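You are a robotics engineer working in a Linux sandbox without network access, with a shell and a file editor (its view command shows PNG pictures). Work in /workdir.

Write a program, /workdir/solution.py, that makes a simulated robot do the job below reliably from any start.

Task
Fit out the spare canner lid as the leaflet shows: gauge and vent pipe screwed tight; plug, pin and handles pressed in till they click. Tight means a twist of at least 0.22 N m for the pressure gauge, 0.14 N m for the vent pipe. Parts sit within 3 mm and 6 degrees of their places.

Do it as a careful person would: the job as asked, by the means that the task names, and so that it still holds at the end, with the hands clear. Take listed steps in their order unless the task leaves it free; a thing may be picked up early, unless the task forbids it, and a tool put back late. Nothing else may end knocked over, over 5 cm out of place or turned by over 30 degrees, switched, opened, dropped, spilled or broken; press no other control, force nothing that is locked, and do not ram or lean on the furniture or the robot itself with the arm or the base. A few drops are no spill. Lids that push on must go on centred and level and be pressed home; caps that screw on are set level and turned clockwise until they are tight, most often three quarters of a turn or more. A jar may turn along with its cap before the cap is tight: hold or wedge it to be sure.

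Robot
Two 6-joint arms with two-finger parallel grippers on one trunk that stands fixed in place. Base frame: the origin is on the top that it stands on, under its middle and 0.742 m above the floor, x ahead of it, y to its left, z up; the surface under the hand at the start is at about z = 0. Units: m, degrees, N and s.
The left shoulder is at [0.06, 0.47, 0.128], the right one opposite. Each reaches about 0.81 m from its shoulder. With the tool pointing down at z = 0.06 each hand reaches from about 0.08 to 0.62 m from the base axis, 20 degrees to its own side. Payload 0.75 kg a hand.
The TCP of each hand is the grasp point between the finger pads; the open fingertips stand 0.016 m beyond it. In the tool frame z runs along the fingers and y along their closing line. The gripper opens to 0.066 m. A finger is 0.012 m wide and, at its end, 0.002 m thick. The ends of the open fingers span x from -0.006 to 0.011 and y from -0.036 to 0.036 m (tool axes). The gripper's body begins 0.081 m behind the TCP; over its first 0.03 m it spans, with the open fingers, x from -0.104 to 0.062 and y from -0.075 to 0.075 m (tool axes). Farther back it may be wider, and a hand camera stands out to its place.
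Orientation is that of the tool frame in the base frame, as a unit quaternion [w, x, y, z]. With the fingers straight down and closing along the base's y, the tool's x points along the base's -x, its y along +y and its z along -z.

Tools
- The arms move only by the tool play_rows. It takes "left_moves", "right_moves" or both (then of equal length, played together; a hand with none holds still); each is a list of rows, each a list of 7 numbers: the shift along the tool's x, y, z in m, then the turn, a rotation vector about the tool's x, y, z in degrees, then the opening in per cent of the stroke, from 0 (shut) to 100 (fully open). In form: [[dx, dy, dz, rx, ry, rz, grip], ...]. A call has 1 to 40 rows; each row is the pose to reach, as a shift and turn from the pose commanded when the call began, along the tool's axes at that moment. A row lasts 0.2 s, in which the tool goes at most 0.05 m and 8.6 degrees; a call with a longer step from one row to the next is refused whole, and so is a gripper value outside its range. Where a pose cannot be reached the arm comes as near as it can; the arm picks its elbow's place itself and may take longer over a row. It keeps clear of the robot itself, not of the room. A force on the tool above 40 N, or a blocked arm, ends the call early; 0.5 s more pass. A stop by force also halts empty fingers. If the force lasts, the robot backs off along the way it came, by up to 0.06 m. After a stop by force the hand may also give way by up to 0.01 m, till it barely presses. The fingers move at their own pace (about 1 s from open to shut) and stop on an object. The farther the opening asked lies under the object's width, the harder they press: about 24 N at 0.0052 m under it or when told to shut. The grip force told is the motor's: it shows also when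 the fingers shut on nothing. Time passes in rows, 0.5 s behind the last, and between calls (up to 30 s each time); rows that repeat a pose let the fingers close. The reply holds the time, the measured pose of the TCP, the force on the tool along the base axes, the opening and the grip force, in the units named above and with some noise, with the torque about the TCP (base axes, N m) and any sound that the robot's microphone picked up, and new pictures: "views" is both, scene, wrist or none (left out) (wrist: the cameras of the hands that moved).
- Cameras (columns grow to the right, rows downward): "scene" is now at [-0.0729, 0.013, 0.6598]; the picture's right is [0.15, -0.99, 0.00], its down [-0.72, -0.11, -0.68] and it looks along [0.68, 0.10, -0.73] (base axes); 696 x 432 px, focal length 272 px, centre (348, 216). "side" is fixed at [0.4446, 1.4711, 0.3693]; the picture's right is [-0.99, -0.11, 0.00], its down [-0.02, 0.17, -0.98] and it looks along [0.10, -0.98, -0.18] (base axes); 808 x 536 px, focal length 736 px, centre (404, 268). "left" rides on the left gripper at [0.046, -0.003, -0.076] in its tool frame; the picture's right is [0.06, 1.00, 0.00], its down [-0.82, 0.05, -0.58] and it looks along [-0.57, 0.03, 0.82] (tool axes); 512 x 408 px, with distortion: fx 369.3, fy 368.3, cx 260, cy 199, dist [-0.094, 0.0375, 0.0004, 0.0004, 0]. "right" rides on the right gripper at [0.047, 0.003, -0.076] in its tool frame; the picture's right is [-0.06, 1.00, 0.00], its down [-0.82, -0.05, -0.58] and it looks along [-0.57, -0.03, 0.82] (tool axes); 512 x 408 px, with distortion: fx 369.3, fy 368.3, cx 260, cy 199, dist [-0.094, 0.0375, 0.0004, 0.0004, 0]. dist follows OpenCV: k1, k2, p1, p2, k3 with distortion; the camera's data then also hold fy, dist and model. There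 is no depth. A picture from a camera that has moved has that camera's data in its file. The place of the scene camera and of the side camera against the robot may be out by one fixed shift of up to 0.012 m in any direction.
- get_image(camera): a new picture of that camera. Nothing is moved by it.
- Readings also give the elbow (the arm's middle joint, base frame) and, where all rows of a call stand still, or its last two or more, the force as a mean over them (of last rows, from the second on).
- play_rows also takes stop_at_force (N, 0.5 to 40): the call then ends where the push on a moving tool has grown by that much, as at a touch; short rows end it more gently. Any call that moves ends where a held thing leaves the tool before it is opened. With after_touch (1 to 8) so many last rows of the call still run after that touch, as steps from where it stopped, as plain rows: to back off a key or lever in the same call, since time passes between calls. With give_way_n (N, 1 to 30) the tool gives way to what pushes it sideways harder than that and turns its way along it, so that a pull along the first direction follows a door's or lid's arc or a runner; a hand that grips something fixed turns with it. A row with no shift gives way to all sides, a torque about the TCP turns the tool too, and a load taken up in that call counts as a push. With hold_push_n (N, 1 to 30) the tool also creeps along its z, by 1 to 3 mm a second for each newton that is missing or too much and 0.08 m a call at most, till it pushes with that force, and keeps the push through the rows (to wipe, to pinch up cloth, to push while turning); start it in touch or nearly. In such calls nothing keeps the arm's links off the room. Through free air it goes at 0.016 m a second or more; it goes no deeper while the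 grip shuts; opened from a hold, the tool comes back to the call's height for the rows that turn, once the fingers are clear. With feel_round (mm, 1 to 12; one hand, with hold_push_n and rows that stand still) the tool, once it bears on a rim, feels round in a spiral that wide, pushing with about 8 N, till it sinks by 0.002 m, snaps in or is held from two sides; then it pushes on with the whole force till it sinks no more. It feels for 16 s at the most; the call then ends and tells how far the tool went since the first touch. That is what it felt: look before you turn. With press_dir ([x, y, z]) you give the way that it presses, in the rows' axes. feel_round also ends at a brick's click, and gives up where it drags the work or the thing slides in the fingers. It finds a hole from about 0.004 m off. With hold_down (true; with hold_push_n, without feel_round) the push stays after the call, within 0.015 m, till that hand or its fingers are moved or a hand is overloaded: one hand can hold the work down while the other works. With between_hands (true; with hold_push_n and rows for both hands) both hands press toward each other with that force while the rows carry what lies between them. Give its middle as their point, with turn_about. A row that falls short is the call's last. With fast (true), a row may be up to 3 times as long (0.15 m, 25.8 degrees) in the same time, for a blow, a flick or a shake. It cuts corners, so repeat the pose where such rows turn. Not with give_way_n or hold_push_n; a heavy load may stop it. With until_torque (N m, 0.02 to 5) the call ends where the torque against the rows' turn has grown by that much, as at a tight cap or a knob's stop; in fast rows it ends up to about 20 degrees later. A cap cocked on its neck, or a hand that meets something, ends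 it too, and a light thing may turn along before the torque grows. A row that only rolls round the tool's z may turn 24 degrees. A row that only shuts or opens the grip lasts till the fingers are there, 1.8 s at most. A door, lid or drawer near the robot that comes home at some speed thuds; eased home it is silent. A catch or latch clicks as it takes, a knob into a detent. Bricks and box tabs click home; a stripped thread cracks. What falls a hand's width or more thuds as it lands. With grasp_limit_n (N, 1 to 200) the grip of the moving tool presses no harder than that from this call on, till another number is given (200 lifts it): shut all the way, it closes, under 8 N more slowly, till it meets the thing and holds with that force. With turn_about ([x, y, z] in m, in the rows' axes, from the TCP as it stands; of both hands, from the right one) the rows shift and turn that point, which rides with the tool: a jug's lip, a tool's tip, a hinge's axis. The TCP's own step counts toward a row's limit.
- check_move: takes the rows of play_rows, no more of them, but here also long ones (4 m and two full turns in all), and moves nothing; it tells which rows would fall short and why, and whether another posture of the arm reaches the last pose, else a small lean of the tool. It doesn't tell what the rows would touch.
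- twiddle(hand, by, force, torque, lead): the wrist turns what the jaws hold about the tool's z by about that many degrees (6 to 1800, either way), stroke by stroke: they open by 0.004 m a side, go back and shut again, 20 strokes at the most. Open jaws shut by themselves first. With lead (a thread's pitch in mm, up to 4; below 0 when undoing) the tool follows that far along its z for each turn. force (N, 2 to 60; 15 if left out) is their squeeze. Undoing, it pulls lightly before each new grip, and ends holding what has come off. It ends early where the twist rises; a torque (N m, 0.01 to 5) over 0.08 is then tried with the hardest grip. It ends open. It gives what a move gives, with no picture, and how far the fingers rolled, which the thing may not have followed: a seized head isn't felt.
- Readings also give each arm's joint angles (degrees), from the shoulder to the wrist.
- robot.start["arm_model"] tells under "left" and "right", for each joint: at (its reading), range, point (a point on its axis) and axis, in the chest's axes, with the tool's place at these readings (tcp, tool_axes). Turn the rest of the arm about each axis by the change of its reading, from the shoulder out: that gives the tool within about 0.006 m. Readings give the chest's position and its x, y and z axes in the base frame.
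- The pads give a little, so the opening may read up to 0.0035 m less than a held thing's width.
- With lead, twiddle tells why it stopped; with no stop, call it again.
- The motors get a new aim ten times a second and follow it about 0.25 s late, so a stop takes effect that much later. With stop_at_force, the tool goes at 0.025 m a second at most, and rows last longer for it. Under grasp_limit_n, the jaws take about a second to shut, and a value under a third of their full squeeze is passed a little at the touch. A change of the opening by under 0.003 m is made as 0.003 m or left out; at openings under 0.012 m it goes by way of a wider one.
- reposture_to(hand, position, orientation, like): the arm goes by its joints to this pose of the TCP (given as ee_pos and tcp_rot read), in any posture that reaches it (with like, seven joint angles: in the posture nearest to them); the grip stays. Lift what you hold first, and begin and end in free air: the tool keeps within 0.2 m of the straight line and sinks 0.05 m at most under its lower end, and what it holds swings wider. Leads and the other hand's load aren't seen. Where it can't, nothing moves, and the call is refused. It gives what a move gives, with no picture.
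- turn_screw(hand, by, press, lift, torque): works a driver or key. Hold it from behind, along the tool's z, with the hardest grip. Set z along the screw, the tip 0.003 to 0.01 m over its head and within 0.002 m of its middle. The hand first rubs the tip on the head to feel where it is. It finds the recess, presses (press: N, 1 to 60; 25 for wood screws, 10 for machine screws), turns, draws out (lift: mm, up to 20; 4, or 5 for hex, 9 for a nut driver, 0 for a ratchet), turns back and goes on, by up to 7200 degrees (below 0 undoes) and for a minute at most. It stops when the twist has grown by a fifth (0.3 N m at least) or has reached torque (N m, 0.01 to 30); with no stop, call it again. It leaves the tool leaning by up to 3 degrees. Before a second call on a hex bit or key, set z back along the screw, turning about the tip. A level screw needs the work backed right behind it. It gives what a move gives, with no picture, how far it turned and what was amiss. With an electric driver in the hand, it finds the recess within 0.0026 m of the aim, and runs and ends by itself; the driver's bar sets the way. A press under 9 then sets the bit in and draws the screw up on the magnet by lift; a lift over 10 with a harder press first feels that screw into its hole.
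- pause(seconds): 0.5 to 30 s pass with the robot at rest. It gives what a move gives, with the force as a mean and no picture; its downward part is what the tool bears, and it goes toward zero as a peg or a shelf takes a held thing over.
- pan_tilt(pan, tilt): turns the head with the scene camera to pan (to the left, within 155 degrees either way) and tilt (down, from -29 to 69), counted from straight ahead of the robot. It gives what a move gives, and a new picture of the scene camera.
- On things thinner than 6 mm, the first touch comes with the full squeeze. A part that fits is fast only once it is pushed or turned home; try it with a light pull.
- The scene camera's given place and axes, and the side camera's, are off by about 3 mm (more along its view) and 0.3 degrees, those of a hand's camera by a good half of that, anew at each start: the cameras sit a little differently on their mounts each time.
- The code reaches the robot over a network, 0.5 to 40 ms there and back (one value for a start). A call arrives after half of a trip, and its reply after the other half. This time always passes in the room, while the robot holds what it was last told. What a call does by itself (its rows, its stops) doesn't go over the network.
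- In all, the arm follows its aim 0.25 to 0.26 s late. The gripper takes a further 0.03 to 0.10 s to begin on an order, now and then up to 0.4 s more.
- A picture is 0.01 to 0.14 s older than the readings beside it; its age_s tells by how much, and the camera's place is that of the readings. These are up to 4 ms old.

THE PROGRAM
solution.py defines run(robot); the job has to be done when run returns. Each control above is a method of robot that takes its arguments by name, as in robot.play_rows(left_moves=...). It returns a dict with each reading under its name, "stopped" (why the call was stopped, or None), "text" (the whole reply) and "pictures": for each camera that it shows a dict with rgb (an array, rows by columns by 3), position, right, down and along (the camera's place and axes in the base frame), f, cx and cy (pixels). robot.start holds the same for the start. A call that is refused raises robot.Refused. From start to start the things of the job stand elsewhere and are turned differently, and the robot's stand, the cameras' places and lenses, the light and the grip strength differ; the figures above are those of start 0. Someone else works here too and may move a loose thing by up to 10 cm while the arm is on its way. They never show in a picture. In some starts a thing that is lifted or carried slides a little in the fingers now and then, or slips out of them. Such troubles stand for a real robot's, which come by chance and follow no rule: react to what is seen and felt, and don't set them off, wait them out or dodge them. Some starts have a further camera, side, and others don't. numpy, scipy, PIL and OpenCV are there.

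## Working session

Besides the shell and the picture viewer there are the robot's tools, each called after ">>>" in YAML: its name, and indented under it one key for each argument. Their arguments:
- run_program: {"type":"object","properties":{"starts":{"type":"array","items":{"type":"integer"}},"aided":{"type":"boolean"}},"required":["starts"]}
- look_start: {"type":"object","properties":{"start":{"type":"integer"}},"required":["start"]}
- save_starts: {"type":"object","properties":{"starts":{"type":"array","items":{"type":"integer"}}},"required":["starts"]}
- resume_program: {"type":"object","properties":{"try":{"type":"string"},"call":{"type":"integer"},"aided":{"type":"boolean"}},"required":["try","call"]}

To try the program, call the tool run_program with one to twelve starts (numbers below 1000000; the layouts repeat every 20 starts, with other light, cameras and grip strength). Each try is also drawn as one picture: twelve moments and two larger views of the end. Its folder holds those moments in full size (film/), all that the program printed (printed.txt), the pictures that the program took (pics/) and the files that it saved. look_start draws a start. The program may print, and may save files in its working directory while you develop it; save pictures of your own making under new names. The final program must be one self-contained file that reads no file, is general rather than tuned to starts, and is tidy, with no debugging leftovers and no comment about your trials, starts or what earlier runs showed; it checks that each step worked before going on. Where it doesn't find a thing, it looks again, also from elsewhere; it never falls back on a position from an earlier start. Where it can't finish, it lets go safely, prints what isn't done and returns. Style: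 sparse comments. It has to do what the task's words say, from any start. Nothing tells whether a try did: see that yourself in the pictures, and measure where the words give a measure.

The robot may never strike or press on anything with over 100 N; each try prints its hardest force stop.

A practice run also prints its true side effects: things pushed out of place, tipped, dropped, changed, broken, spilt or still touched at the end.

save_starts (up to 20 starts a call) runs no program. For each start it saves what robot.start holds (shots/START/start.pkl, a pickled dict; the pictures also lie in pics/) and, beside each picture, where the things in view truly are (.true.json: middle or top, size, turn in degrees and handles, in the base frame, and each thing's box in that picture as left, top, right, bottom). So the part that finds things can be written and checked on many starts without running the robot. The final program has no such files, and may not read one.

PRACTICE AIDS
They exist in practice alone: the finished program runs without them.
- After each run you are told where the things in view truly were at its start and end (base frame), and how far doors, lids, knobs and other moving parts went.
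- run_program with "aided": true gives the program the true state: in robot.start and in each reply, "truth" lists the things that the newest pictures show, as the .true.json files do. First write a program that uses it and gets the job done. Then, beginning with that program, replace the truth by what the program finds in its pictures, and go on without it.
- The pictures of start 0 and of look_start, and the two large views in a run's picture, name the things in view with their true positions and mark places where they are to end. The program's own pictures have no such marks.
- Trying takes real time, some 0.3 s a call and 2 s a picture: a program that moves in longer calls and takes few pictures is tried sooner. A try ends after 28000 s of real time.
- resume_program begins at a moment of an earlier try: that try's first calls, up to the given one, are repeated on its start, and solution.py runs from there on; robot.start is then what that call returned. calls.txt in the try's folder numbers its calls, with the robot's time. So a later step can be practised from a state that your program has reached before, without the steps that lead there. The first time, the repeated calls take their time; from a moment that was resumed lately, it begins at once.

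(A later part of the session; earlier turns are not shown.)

View /workdir/view/a.png

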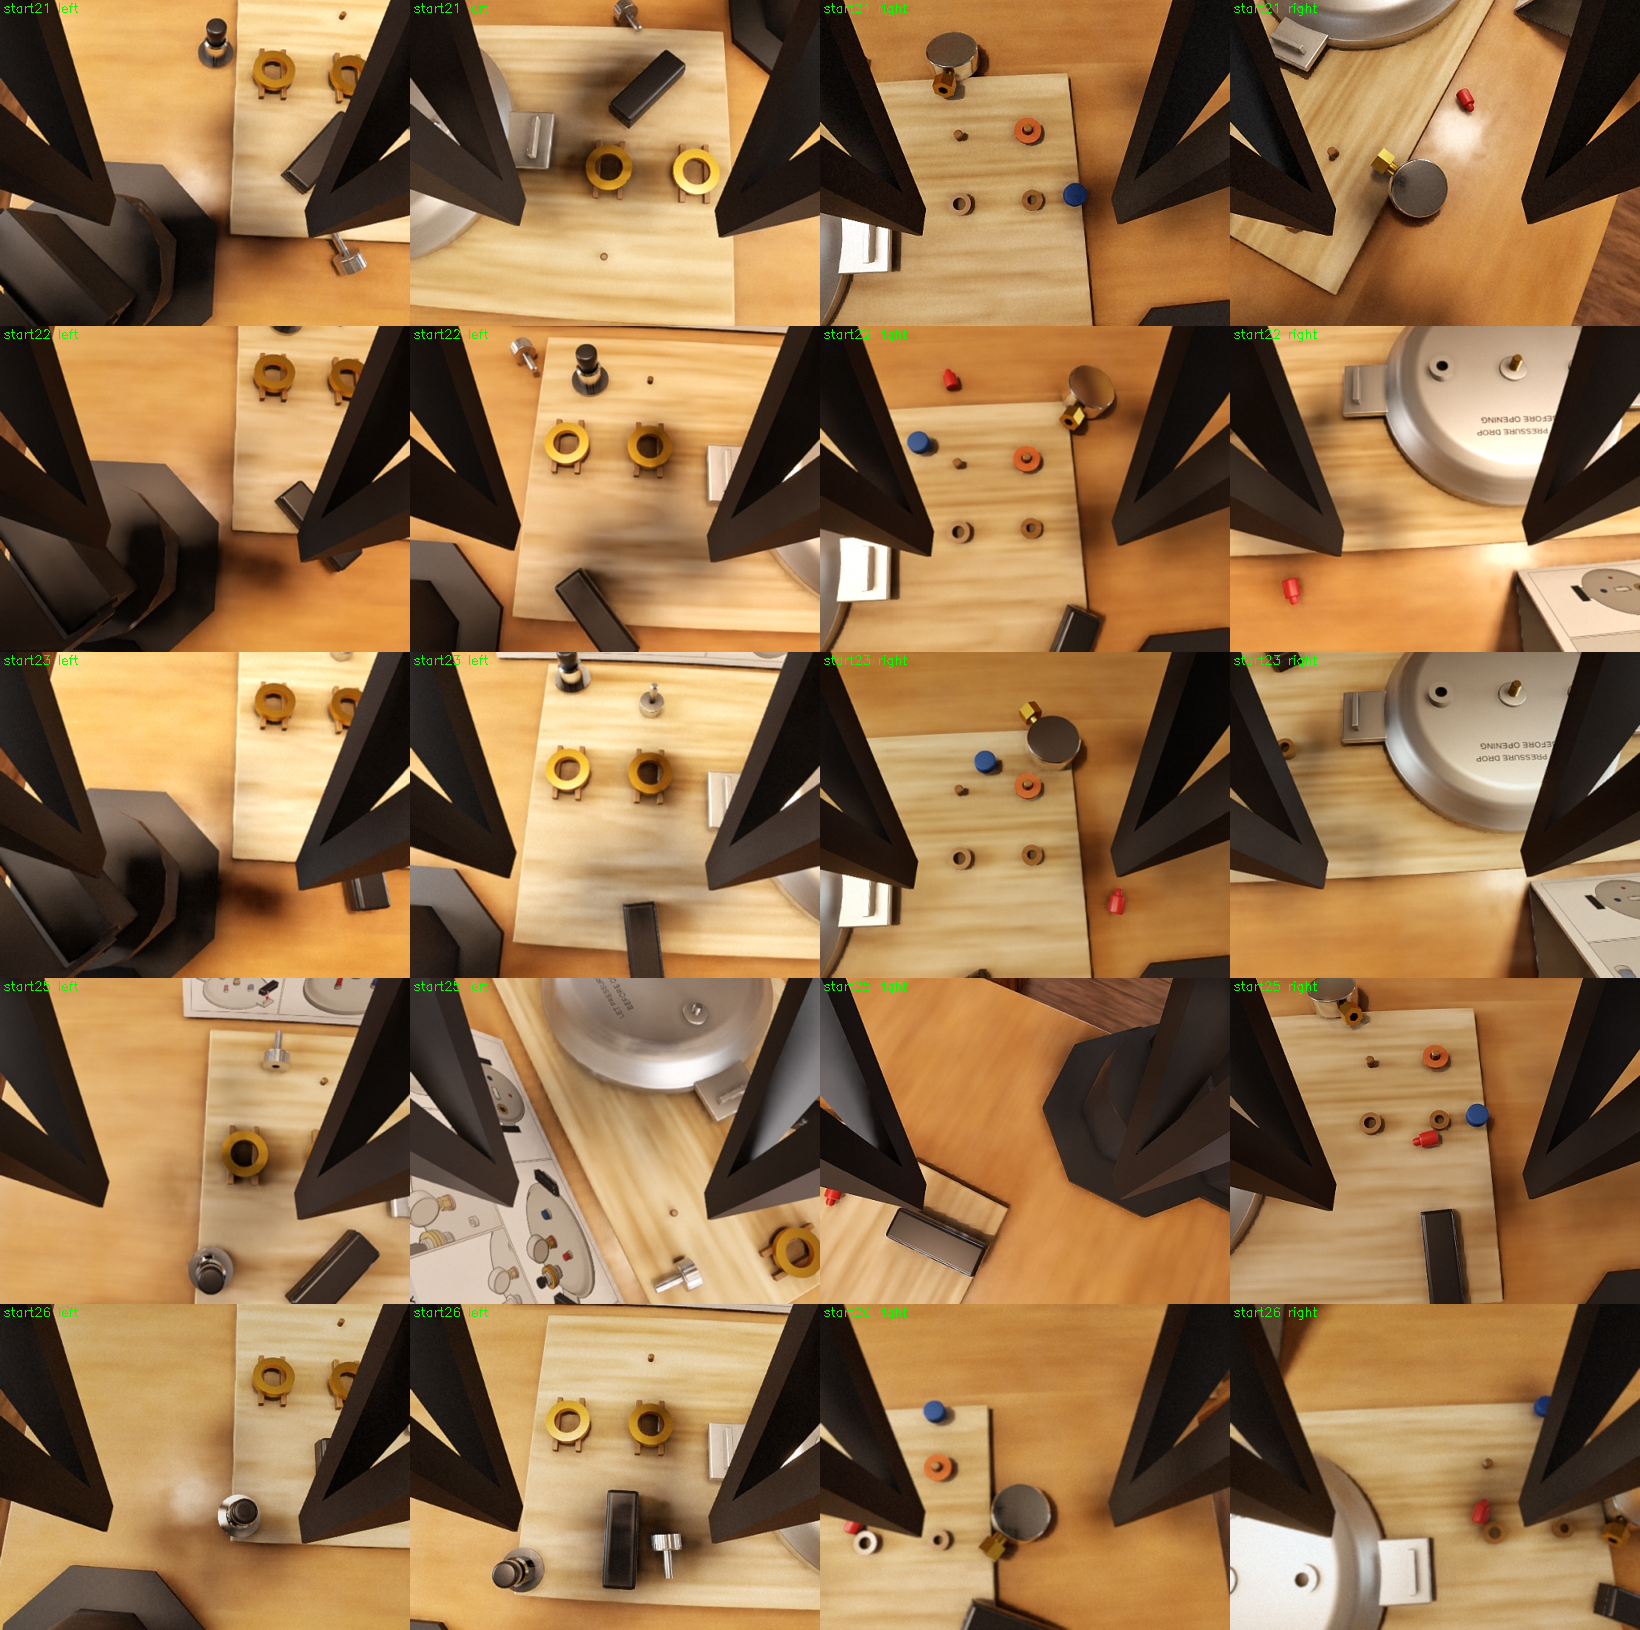

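>>> run_program:
  starts: [30,31,32,33,34,35,36,37,38,39,40,44]
  aided: true

```text
start 30: the program ran to its end; ended at 263 s after 93 calls; force stops 0; side effects: none; picture: runs/032_start30/film.png
truly, at the start (base frame, m): gauge washer middle [0.445, -0.365, 0.022], turned -90.0 degrees; regulator weight middle [0.284, 0.291, 0.037], turned 132.0 degrees; weight ring middle [0.37, 0.18, 0.024], turned -90.0 degrees; weight ring middle [0.37, 0.265, 0.024], turned -90.0 degrees; pressure gauge middle [0.406, -0.323, 0.023], turned -32.0 degrees; vent pipe middle [0.453, 0.261, 0.026], turned -171.0 degrees; safety plug middle [0.495, -0.383, 0.022], turned -144.0 degrees; lock pin middle [0.497, -0.272, 0.02], turned -144.0 degrees; lid handle middle [0.189, 0.171, 0.022], turned 67.0 degrees; lid handle middle [0.224, -0.365, 0.023], turned 57.0 degrees; spare canner lid middle [0.345, -0.055, 0.042], turned -90.0 degrees; canner board middle [0.355, -0.055, 0.016], turned -90.0 degrees
truly, at the end (base frame, m): gauge washer middle [0.445, -0.365, 0.022], turned -90.0 degrees; regulator weight middle [0.284, 0.291, 0.037], turned 132.0 degrees; weight ring middle [0.37, 0.18, 0.024], turned -90.0 degrees; weight ring middle [0.37, 0.265, 0.024], turned -90.0 degrees; pressure gauge middle [0.406, -0.323, 0.023], turned -32.0 degrees; vent pipe middle [0.453, 0.261, 0.026], turned -171.0 degrees; safety plug middle [0.495, -0.383, 0.022], turned -144.0 degrees; lock pin middle [0.497, -0.272, 0.02], turned -144.0 degrees; lid handle middle [0.189, 0.171, 0.022], turned 67.0 degrees; lid handle middle [0.224, -0.365, 0.023], turned 57.0 degrees
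10|31 left 4 (-50.20 61.25 0.75 -0.18 0.22 1.12 0.00 -0.09 -0.52 -4.57 -1.13 -2.17 -1.82 -1.57 1.08 -0.06 -0.05 -0.03)
10|32 overviews 5
53|163 right 6 (-53.11 54.27 0.83 -0.14 -0.04 0.03 0.00 0.14 -0.15 -0.11 -2.07 -1.75 -1.66 0.91 -1.25 0.00 0.07 0.03)
53|165 overviews 7

start 31: the program ran to its end; ended at 278 s after 95 calls; force stops 0; side effects: none; picture: runs/032_start31/film.png
truly, at the start (base frame, m): gauge washer middle [0.445, -0.315, 0.022], turned -90.0 degrees; regulator weight middle [0.244, 0.402, 0.015], turned -179.0 degrees; weight ring middle [0.37, 0.23, 0.024], turned -90.0 degrees; weight ring middle [0.37, 0.315, 0.024], turned -90.0 degrees; pressure gauge middle [0.523, -0.137, 0.021], turned 63.0 degrees; vent pipe middle [0.482, 0.35, 0.026], turned 20.0 degrees; safety plug middle [0.411, -0.401, 0.01], turned -109.0 degrees; lock pin middle [0.467, -0.41, 0.007], turned -155.0 degrees; lid handle middle [0.255, 0.255, 0.023], turned -90.0 degrees; lid handle middle [0.2, -0.295, 0.023], turned -180.0 degrees; spare canner lid middle [0.345, -0.005, 0.042], turned -90.0 degrees; canner board middle [0.355, -0.005, 0.016], turned -90.0 degrees; canner leaflet middle [0.625, 0.215, 0.133], turned -90.0 degrees
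truly, at the end (base frame, m): gauge washer middle [0.445, -0.315, 0.022], turned -90.0 degrees; regulator weight middle [0.244, 0.402, 0.015], turned -179.0 degrees; weight ring middle [0.37, 0.23, 0.024], turned -90.0 degrees; weight ring middle [0.37, 0.315, 0.024], turned -90.0 degrees; pressure gauge middle [0.523, -0.137, 0.021], turned 63.0 degrees; vent pipe middle [0.482, 0.35, 0.026], turned 20.0 degrees; safety plug middle [0.411, -0.401, 0.01], turned -109.0 degrees; lock pin middle [0.467, -0.41, 0.007], turned -155.0 degrees; lid handle middle [0.255, 0.255, 0.023], turned -90.0 degrees; lid handle middle [0.2, -0.295, 0.023], turned -180.0 degrees
14|48 left 6 (-45.36 7.07 1.23 -0.07 0.13 0.65 0.00 -0.08 -0.14 -2.01 0.06 0.61 2.66 -0.78 -0.85 -0.10 -0.03 -0.12)
14|49 overviews 5
56|176 right 6 (-46.03 8.19 0.40 -0.15 -0.18 0.79 0.00 0.35 -0.08 -3.19 0.13 -2.12 2.44 -0.16 -1.68 -0.01 0.07 -0.12)
56|176 overviews 7

start 32: the program ran to its end; ended at 268 s after 95 calls; force stops 0; side effects: none; picture: runs/032_start32/film.png
truly, at the start (base frame, m): gauge washer middle [0.445, -0.315, 0.022], turned -90.0 degrees; regulator weight middle [0.474, 0.35, 0.037], turned 16.0 degrees; weight ring middle [0.37, 0.23, 0.024], turned -90.0 degrees; weight ring middle [0.37, 0.315, 0.024], turned -90.0 degrees; pressure gauge middle [0.546, -0.154, 0.011], turned 33.0 degrees; vent pipe middle [0.281, 0.331, 0.026], turned -65.0 degrees; safety plug middle [0.545, -0.226, 0.01], turned 113.0 degrees; lock pin middle [0.493, -0.405, 0.007], turned -19.0 degrees; lid handle middle [0.185, 0.259, 0.021], turned -111.0 degrees; lid handle middle [0.265, -0.291, 0.023], turned 165.0 degrees; spare canner lid middle [0.345, -0.005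, 0.042], turned -90.0 degrees; canner board middle [0.355, -0.005, 0.016], turned -90.0 degrees; canner leaflet middle [0.632, 0.254, 0.133], turned -90.0 degrees
truly, at the end (base frame, m): gauge washer middle [0.445, -0.315, 0.022], turned -90.0 degrees; regulator weight middle [0.474, 0.35, 0.037], turned 16.0 degrees; weight ring middle [0.37, 0.23, 0.024], turned -90.0 degrees; weight ring middle [0.37, 0.315, 0.024], turned -90.0 degrees; pressure gauge middle [0.546, -0.154, 0.011], turned 33.0 degrees; vent pipe middle [0.281, 0.331, 0.026], turned -65.0 degrees; safety plug middle [0.545, -0.226, 0.01], turned 113.0 degrees; lock pin middle [0.493, -0.405, 0.007], turned -19.0 degrees; lid handle middle [0.185, 0.259, 0.021], turned -111.0 degrees; lid handle middle [0.265, -0.291, 0.023], turned 165.0 degrees
14|41 left 6 (-41.59 5.77 1.75 0.08 -0.15 0.46 0.00 0.19 -0.04 -1.16 1.04 2.17 -0.22 -2.17 2.47 -0.12 0.00 -0.01)
14|41 overviews 5
56|165 right 6 (-45.47 5.66 0.28 -0.00 0.03 0.39 0.00 -0.06 -0.06 -1.15 -0.08 -0.73 0.26 -1.18 0.51 0.20 -0.01 0.19)
56|166 overviews 7

start 33: the program ran to its end; ended at 269 s after 95 calls; force stops 0; side effects: none; picture: runs/032_start33/film.png
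truly, at the start (base frame, m): gauge washer middle [0.445, -0.315, 0.022], turned -90.0 degrees; regulator weight middle [0.485, 0.278, 0.037], turned -50.0 degrees; weight ring middle [0.37, 0.23, 0.024], turned -90.0 degrees; weight ring middle [0.37, 0.315, 0.024], turned -90.0 degrees; pressure gauge middle [0.533, -0.099, 0.018], turned 82.0 degrees; vent pipe middle [0.301, 0.415, 0.014], turned -116.0 degrees; safety plug middle [0.532, -0.308, 0.009], turned -114.0 degrees; lock pin middle [0.445, -0.35, 0.02], turned -168.0 degrees; lid handle middle [0.281, 0.259, 0.023], turned -26.0 degrees; lid handle middle [0.298, -0.296, 0.023], turned 153.0 degrees; spare canner lid middle [0.345, -0.005, 0.042], turned -90.0 degrees; canner board middle [0.355, -0.005, 0.016], turned -90.0 degrees; canner leaflet middle [0.633, 0.178, 0.133], turned -90.0 degrees
truly, at the end (base frame, m): gauge washer middle [0.445, -0.315, 0.022], turned -90.0 degrees; regulator weight middle [0.485, 0.278, 0.037], turned -50.0 degrees; weight ring middle [0.37, 0.23, 0.024], turned -90.0 degrees; weight ring middle [0.37, 0.315, 0.024], turned -90.0 degrees; pressure gauge middle [0.533, -0.099, 0.018], turned 82.0 degrees; vent pipe middle [0.301, 0.415, 0.014], turned -116.0 degrees; safety plug middle [0.532, -0.308, 0.009], turned -114.0 degrees; lock pin middle [0.445, -0.35, 0.02], turned -168.0 degrees; lid handle middle [0.281, 0.259, 0.023], turned -26.0 degrees; lid handle middle [0.298, -0.296, 0.023], turned 153.0 degrees
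14|48 left 6 (-41.92 4.59 1.50 -0.09 0.06 -0.00 -0.00 -0.01 0.11 0.17 0.74 -0.03 1.00 -0.56 -1.58 -0.03 -0.02 -0.03)
14|49 overviews 5
56|172 right 6 (-39.16 3.66 0.55 -0.03 -0.10 -0.38 -0.00 -0.02 0.12 1.11 1.65 2.85 -1.38 -0.98 0.79 0.07 -0.05 0.15)
56|173 overviews 7

start 34: the program ran to its end; ended at 273 s after 92 calls; force stops 0; side effects: none; picture: runs/032_start34/film.png
truly, at the start (base frame, m): gauge washer middle [0.345, -0.315, 0.022], turned -90.0 degrees; regulator weight middle [0.187, 0.391, 0.015], turned 0.0 degrees; weight ring middle [0.27, 0.23, 0.024], turned -90.0 degrees; weight ring middle [0.27, 0.315, 0.024], turned -90.0 degrees; pressure gauge middle [0.293, -0.376, 0.02], turned 93.0 degrees; vent pipe middle [0.355, 0.23, 0.032], turned -90.0 degrees; safety plug middle [0.395, -0.263, 0.022], turned -121.0 degrees; lock pin middle [0.425, -0.244, 0.013], turned -51.0 degrees; lid handle middle [0.098, 0.276, 0.023], turned -177.0 degrees; lid handle middle [0.12, -0.249, 0.023], turned 16.0 degrees; spare canner lid middle [0.245, -0.005, 0.042], turned -90.0 degrees; canner board middle [0.255, -0.005, 0.016], turned -90.0 degrees; canner leaflet middle [0.533, 0.194, 0.133], turned -88.0 degrees
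truly, at the end (base frame, m): gauge washer middle [0.345, -0.315, 0.022], turned -90.0 degrees; regulator weight middle [0.187, 0.391, 0.015], turned 0.0 degrees; weight ring middle [0.27, 0.23, 0.024], turned -90.0 degrees; weight ring middle [0.27, 0.315, 0.024], turned -90.0 degrees; pressure gauge middle [0.293, -0.376, 0.02], turned 93.0 degrees; vent pipe middle [0.355, 0.23, 0.032], turned -90.0 degrees; safety plug middle [0.395, -0.263, 0.022], turned -121.0 degrees; lock pin middle [0.425, -0.244, 0.013], turned -51.0 degrees; lid handle middle [0.098, 0.276, 0.023], turned -177.0 degrees; lid handle middle [0.12, -0.249, 0.023], turned 16.0 degrees; canner leaflet middle [0.533, 0.194, 0.133], turned -88.0 degrees
14|49 left 6 (62.76 5.60 0.07 0.05 -0.18 -0.22 -0.00 0.09 0.32 0.15 1.62 4.30 -1.21 0.45 2.87 0.04 0.07 -0.22)
14|50 overviews 5
32|106 weight no free way
54|181 right 6 (44.21 3.47 0.71 -0.01 0.01 -0.70 -0.00 0.16 -0.18 1.93 -2.58 -1.10 2.30 -0.06 -2.97 -0.06 0.20 -0.12)
54|182 overviews 6

start 35: the program ran to its end; ended at 267 s after 93 calls; force stops 0; side effects: none; picture: runs/032_start35/film.png
truly, at the start (base frame, m): gauge washer middle [0.445, -0.315, 0.022], turned -90.0 degrees; regulator weight middle [0.486, 0.376, 0.031], turned 63.0 degrees; weight ring middle [0.37, 0.23, 0.024], turned -90.0 degrees; weight ring middle [0.37, 0.315, 0.024], turned -90.0 degrees; pressure gauge middle [0.406, -0.23, 0.023], turned 40.0 degrees; vent pipe middle [0.267, 0.345, 0.026], turned 133.0 degrees; safety plug middle [0.395, -0.381, 0.01], turned -144.0 degrees; lock pin middle [0.436, -0.361, 0.02], turned -92.0 degrees; lid handle middle [0.451, 0.267, 0.023], turned -87.0 degrees; lid handle middle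 [0.183, -0.324, 0.017], turned 0.0 degrees; spare canner lid middle [0.345, -0.005, 0.042], turned -90.0 degrees; canner board middle [0.355, -0.005, 0.016], turned -90.0 degrees; canner leaflet middle [0.638, 0.211, 0.133], turned -90.0 degrees
truly, at the end (base frame, m): gauge washer middle [0.445, -0.315, 0.022], turned -90.0 degrees; regulator weight middle [0.486, 0.376, 0.031], turned 63.0 degrees; weight ring middle [0.37, 0.23, 0.024], turned -90.0 degrees; weight ring middle [0.37, 0.315, 0.024], turned -90.0 degrees; pressure gauge middle [0.406, -0.23, 0.023], turned 40.0 degrees; vent pipe middle [0.267, 0.345, 0.026], turned 133.0 degrees; safety plug middle [0.338, -0.406, 0.009], turned -131.0 degrees; lock pin middle [0.436, -0.361, 0.02], turned -92.0 degrees; lid handle middle [0.451, 0.267, 0.023], turned -87.0 degrees; lid handle middle [0.183, -0.324, 0.017], turned 0.0 degrees
14|43 left 6 (-54.76 7.27 0.94 -0.13 0.20 -0.28 -0.00 0.01 -0.37 0.23 -2.46 1.69 -2.09 1.64 1.94 -0.05 -0.18 -0.02)
14|47 overviews 5
55|166 right 6 (-41.41 5.34 0.11 0.06 0.07 -0.68 -0.00 -0.23 0.12 1.39 1.22 4.79 0.43 0.22 -1.37 -0.01 0.04 0.06)
55|167 overviews 6

start 36: the program ran to its end; ended at 267 s after 94 calls; force stops 0; side effects: none; picture: runs/032_start36/film.png
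truly, at the start (base frame, m): gauge washer middle [0.345, -0.315, 0.022], turned -90.0 degrees; regulator weight middle [0.369, 0.261, 0.037], turned 148.0 degrees; weight ring middle [0.27, 0.23, 0.024], turned -90.0 degrees; weight ring middle [0.27, 0.315, 0.024], turned -90.0 degrees; pressure gauge middle [0.374, -0.375, 0.02], turned -64.0 degrees; vent pipe middle [0.382, 0.392, 0.014], turned -41.0 degrees; safety plug middle [0.355, -0.231, 0.022], turned 111.0 degrees; lock pin middle [0.319, -0.418, 0.008], turned -11.0 degrees; lid handle middle [0.083, 0.259, 0.02], turned -159.0 degrees; lid handle middle [0.218, -0.282, 0.023], turned -155.0 degrees; spare canner lid middle [0.245, -0.005, 0.042], turned -90.0 degrees; canner leaflet middle [0.531, 0.185, 0.133], turned -92.0 degrees; canner board middle [0.255, -0.005, 0.016], turned -90.0 degrees
truly, at the end (base frame, m): gauge washer middle [0.345, -0.315, 0.022], turned -90.0 degrees; regulator weight middle [0.369, 0.261, 0.037], turned 148.0 degrees; weight ring middle [0.27, 0.23, 0.024], turned -90.0 degrees; weight ring middle [0.27, 0.315, 0.024], turned -90.0 degrees; pressure gauge middle [0.374, -0.375, 0.02], turned -64.0 degrees; vent pipe middle [0.382, 0.392, 0.014], turned -41.0 degrees; safety plug middle [0.355, -0.231, 0.022], turned 111.0 degrees; lock pin middle [0.319, -0.418, 0.008], turned -11.0 degrees; lid handle middle [0.083, 0.259, 0.02], turned -159.0 degrees; lid handle middle [0.218, -0.282, 0.023], turned -155.0 degrees; canner leaflet middle [0.531, 0.185, 0.133], turned -92.0 degrees
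14|43 left 6 (60.82 7.51 1.15 -0.08 0.14 0.42 0.00 0.01 -0.06 -1.78 1.56 1.28 2.17 0.64 0.26 -0.11 0.07 -0.10)
14|45 overviews 5
56|178 right 6 (51.58 7.35 0.49 -0.04 -0.03 0.81 0.00 0.02 0.05 -2.60 -1.06 -0.32 0.05 -1.02 -3.79 0.04 -0.13 0.16)
56|180 overviews 6

start 37: the program ran to its end; ended at 250 s after 94 calls; force stops 0; side effects: none; picture: runs/032_start37/film.png
truly, at the start (base frame, m): gauge washer middle [0.445, -0.315, 0.022], turned -90.0 degrees; regulator weight middle [0.486, 0.333, 0.037], turned 64.0 degrees; weight ring middle [0.37, 0.23, 0.024], turned -90.0 degrees; weight ring middle [0.37, 0.315, 0.024], turned -90.0 degrees; pressure gauge middle [0.403, -0.23, 0.023], turned 59.0 degrees; vent pipe middle [0.24, 0.317, 0.026], turned -119.0 degrees; safety plug middle [0.507, -0.221, 0.022], turned 81.0 degrees; lock pin middle [0.348, -0.391, 0.013], turned -79.0 degrees; lid handle middle [0.4, 0.391, 0.011], turned -102.0 degrees; lid handle middle [0.308, -0.277, 0.023], turned -115.0 degrees; spare canner lid middle [0.345, -0.005, 0.042], turned -90.0 degrees; canner board middle [0.355, -0.005, 0.016], turned -90.0 degrees; canner leaflet middle [0.63, 0.183, 0.133], turned -89.0 degrees
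truly, at the end (base frame, m): gauge washer middle [0.445, -0.315, 0.022], turned -90.0 degrees; regulator weight middle [0.486, 0.333, 0.037], turned 64.0 degrees; weight ring middle [0.37, 0.23, 0.024], turned -90.0 degrees; weight ring middle [0.37, 0.315, 0.024], turned -90.0 degrees; pressure gauge middle [0.403, -0.23, 0.023], turned 59.0 degrees; vent pipe middle [0.24, 0.317, 0.026], turned -119.0 degrees; safety plug middle [0.507, -0.221, 0.022], turned 81.0 degrees; lock pin middle [0.348, -0.391, 0.013], turned -79.0 degrees; lid handle middle [0.4, 0.391, 0.011], turned -102.0 degrees; lid handle middle [0.308, -0.277, 0.023], turned -115.0 degrees
14|39 left 6 (-42.44 11.29 0.63 -0.24 0.21 1.93 0.00 -0.15 -0.55 -6.38 1.38 -0.16 0.85 -0.72 -1.10 -0.04 -0.08 -0.08)
14|41 overviews 5
55|157 right 6 (-50.95 8.47 0.22 -0.18 -0.19 1.06 0.00 0.57 -0.46 -4.05 -0.86 -0.01 -0.07 -0.26 1.01 0.18 0.00 0.11)
55|158 overviews 7

start 38: the program ran to its end; ended at 269 s after 93 calls; force stops 0; side effects: none; picture: runs/032_start38/film.png
truly, at the start (base frame, m): gauge washer middle [0.345, -0.315, 0.022], turned -90.0 degrees; regulator weight middle [0.344, 0.399, 0.015], turned -3.0 degrees; weight ring middle [0.27, 0.23, 0.024], turned -90.0 degrees; weight ring middle [0.27, 0.315, 0.024], turned -90.0 degrees; pressure gauge middle [0.425, -0.117, 0.021], turned 74.0 degrees; vent pipe middle [0.206, 0.228, 0.026], turned -153.0 degrees; safety plug middle [0.379, -0.414, 0.01], turned -27.0 degrees; lock pin middle [0.384, -0.253, 0.02], turned 19.0 degrees; lid handle middle [0.176, 0.372, 0.019], turned 118.0 degrees; lid handle middle [0.186, -0.234, 0.023], turned 77.0 degrees; spare canner lid middle [0.245, -0.005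, 0.042], turned -90.0 degrees; canner board middle [0.255, -0.005, 0.016], turned -90.0 degrees; canner leaflet middle [0.525, 0.215, 0.133], turned -90.0 degrees
truly, at the end (base frame, m): gauge washer middle [0.345, -0.315, 0.022], turned -90.0 degrees; regulator weight middle [0.344, 0.399, 0.015], turned -3.0 degrees; weight ring middle [0.27, 0.23, 0.024], turned -90.0 degrees; weight ring middle [0.27, 0.315, 0.024], turned -90.0 degrees; pressure gauge middle [0.425, -0.117, 0.021], turned 74.0 degrees; vent pipe middle [0.206, 0.228, 0.026], turned -153.0 degrees; safety plug middle [0.379, -0.414, 0.01], turned -27.0 degrees; lock pin middle [0.384, -0.253, 0.02], turned 19.0 degrees; lid handle middle [0.176, 0.372, 0.019], turned 118.0 degrees; lid handle middle [0.186, -0.234, 0.023], turned 77.0 degrees; canner leaflet middle [0.525, 0.215, 0.133], turned -90.0 degrees
14|47 left 6 (52.47 3.24 0.87 0.03 -0.10 -0.85 -0.00 0.43 -0.28 2.71 -0.39 -0.79 1.77 -1.31 -0.45 -0.05 -0.05 -0.02)
14|48 overviews 5
56|184 right 6 (49.66 3.02 1.12 -0.07 -0.17 -1.00 -0.00 -0.08 0.15 2.91 -1.69 0.44 -0.58 1.06 2.44 0.17 0.06 -0.04)
56|184 overviews 6

start 39: the program ran to its end; ended at 257 s after 94 calls; force stops 0; side effects: none; picture: runs/032_start39/film.png
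truly, at the start (base frame, m): gauge washer middle [0.445, -0.315, 0.022], turned -90.0 degrees; regulator weight middle [0.44, 0.354, 0.037], turned -25.0 degrees; weight ring middle [0.37, 0.23, 0.024], turned -90.0 degrees; weight ring middle [0.37, 0.315, 0.024], turned -90.0 degrees; pressure gauge middle [0.555, -0.062, 0.011], turned 135.0 degrees; vent pipe middle [0.217, 0.317, 0.026], turned 67.0 degrees; safety plug middle [0.428, -0.396, 0.01], turned 105.0 degrees; lock pin middle [0.5, -0.261, 0.02], turned 101.0 degrees; lid handle middle [0.298, 0.304, 0.023], turned -169.0 degrees; lid handle middle [0.294, -0.306, 0.023], turned 148.0 degrees; spare canner lid middle [0.345, -0.005, 0.042], turned -90.0 degrees; canner board middle [0.355, -0.005, 0.016], turned -90.0 degrees; canner leaflet middle [0.636, 0.231, 0.133], turned -90.0 degrees
truly, at the end (base frame, m): gauge washer middle [0.445, -0.315, 0.022], turned -90.0 degrees; regulator weight middle [0.44, 0.354, 0.037], turned -25.0 degrees; weight ring middle [0.37, 0.23, 0.024], turned -90.0 degrees; weight ring middle [0.37, 0.315, 0.024], turned -90.0 degrees; pressure gauge middle [0.555, -0.062, 0.011], turned 135.0 degrees; vent pipe middle [0.217, 0.317, 0.026], turned 67.0 degrees; safety plug middle [0.428, -0.396, 0.01], turned 105.0 degrees; lock pin middle [0.5, -0.261, 0.02], turned 101.0 degrees; lid handle middle [0.298, 0.304, 0.023], turned -169.0 degrees; lid handle middle [0.294, -0.306, 0.023], turned 148.0 degrees
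14|51 left 6 (-44.05 5.22 1.01 -0.03 -0.01 0.62 0.00 -0.03 0.09 -1.62 0.26 -1.37 -1.13 0.58 1.87 0.05 -0.10 -0.19)
14|52 overviews 5
55|176 right 6 (-44.09 5.95 -0.28 0.09 0.19 0.07 0.00 -0.03 -0.41 -0.47 1.04 0.77 0.84 -0.35 -0.13 -0.08 0.01 -0.15)
55|176 overviews 7

start 40: the program ran to its end; ended at 273 s after 94 calls; force stops 0; side effects: none; picture: runs/032_start40/film.png
truly, at the start (base frame, m): gauge washer middle [0.445, -0.315, 0.022], turned -90.0 degrees; regulator weight middle [0.483, 0.219, 0.037], turned 171.0 degrees; weight ring middle [0.37, 0.23, 0.024], turned -90.0 degrees; weight ring middle [0.37, 0.315, 0.024], turned -90.0 degrees; pressure gauge middle [0.514, -0.273, 0.023], turned -19.0 degrees; vent pipe middle [0.195, 0.298, 0.026], turned -145.0 degrees; safety plug middle [0.543, -0.19, 0.01], turned -31.0 degrees; lock pin middle [0.438, -0.403, 0.007], turned -169.0 degrees; lid handle middle [0.298, 0.24, 0.023], turned -31.0 degrees; lid handle middle [0.226, -0.272, 0.023], turned 142.0 degrees; spare canner lid middle [0.345, -0.005, 0.042], turned -90.0 degrees; canner board middle [0.355, -0.005, 0.016], turned -90.0 degrees; canner leaflet middle [0.632, 0.2, 0.133], turned -91.0 degrees
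truly, at the end (base frame, m): gauge washer middle [0.445, -0.315, 0.022], turned -90.0 degrees; regulator weight middle [0.483, 0.219, 0.037], turned 171.0 degrees; weight ring middle [0.37, 0.23, 0.024], turned -90.0 degrees; weight ring middle [0.37, 0.315, 0.024], turned -90.0 degrees; pressure gauge middle [0.514, -0.273, 0.023], turned -19.0 degrees; vent pipe middle [0.195, 0.298, 0.026], turned -145.0 degrees; safety plug middle [0.543, -0.19, 0.01], turned -31.0 degrees; lock pin middle [0.371, -0.456, 0.008], turned -67.0 degrees; lid handle middle [0.298, 0.24, 0.023], turned -31.0 degrees; lid handle middle [0.226, -0.272, 0.023], turned 142.0 degrees
14|45 left 6 (-39.34 4.93 1.22 -0.07 0.00 0.29 0.00 -0.06 0.35 -0.55 1.42 -2.67 -0.37 0.14 -0.16 -0.11 -0.00 0.11)
14|47 overviews 5
56|170 right 6 (-39.99 1.28 0.30 -0.00 -0.05 -1.35 -0.00 -0.07 -0.07 4.04 1.74 1.56 -1.29 0.23 0.17 0.07 0.06 0.07)
56|172 overviews 6

start 44: the program ran to its end; ended at 268 s after 94 calls; force stops 0; side effects: none; picture: runs/032_start44/film.png
truly, at the start (base frame, m): gauge washer middle [0.395, -0.315, 0.022], turned -90.0 degrees; regulator weight middle [0.432, 0.265, 0.037], turned -94.0 degrees; weight ring middle [0.32, 0.23, 0.024], turned -90.0 degrees; weight ring middle [0.32, 0.315, 0.024], turned -90.0 degrees; pressure gauge middle [0.484, -0.172, 0.019], turned -128.0 degrees; vent pipe middle [0.107, 0.123, 0.01], turned -37.0 degrees; safety plug middle [0.442, -0.314, 0.022], turned -145.0 degrees; lock pin middle [0.321, -0.286, 0.02], turned 61.0 degrees; lid handle middle [0.18, 0.281, 0.023], turned 71.0 degrees; lid handle middle [0.185, -0.336, 0.023], turned -40.0 degrees; spare canner lid middle [0.295, -0.005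, 0.042], turned -90.0 degrees; canner board middle [0.305, -0.005, 0.016], turned -90.0 degrees; canner leaflet middle [0.575, 0.215, 0.133], turned -90.0 degrees
truly, at the end (base frame, m): gauge washer middle [0.395, -0.315, 0.022], turned -90.0 degrees; regulator weight middle [0.432, 0.265, 0.037], turned -94.0 degrees; weight ring middle [0.32, 0.23, 0.024], turned -90.0 degrees; weight ring middle [0.32, 0.315, 0.024], turned -90.0 degrees; pressure gauge middle [0.484, -0.172, 0.019], turned -128.0 degrees; vent pipe middle [0.107, 0.123, 0.01], turned -37.0 degrees; safety plug middle [0.442, -0.314, 0.022], turned -145.0 degrees; lock pin middle [0.321, -0.286, 0.02], turned 61.0 degrees; lid handle middle [0.18, 0.281, 0.023], turned 71.0 degrees; lid handle middle [0.185, -0.336, 0.023], turned -40.0 degrees; canner leaflet middle [0.575, 0.215, 0.133], turned -90.0 degrees
14|51 left 6 (7.34 6.30 2.22 -0.01 0.03 0.22 0.00 -0.01 0.03 -0.85 0.58 -1.30 0.73 -0.42 -0.25 -0.06 0.02 -0.21)
14|52 overviews 5
55|177 right 6 (7.02 2.94 0.43 0.02 0.05 -1.12 -0.00 -0.12 -0.25 3.12 1.14 0.94 -0.76 0.24 -0.73 0.08 -0.06 -0.01)
55|178 overviews 6
```

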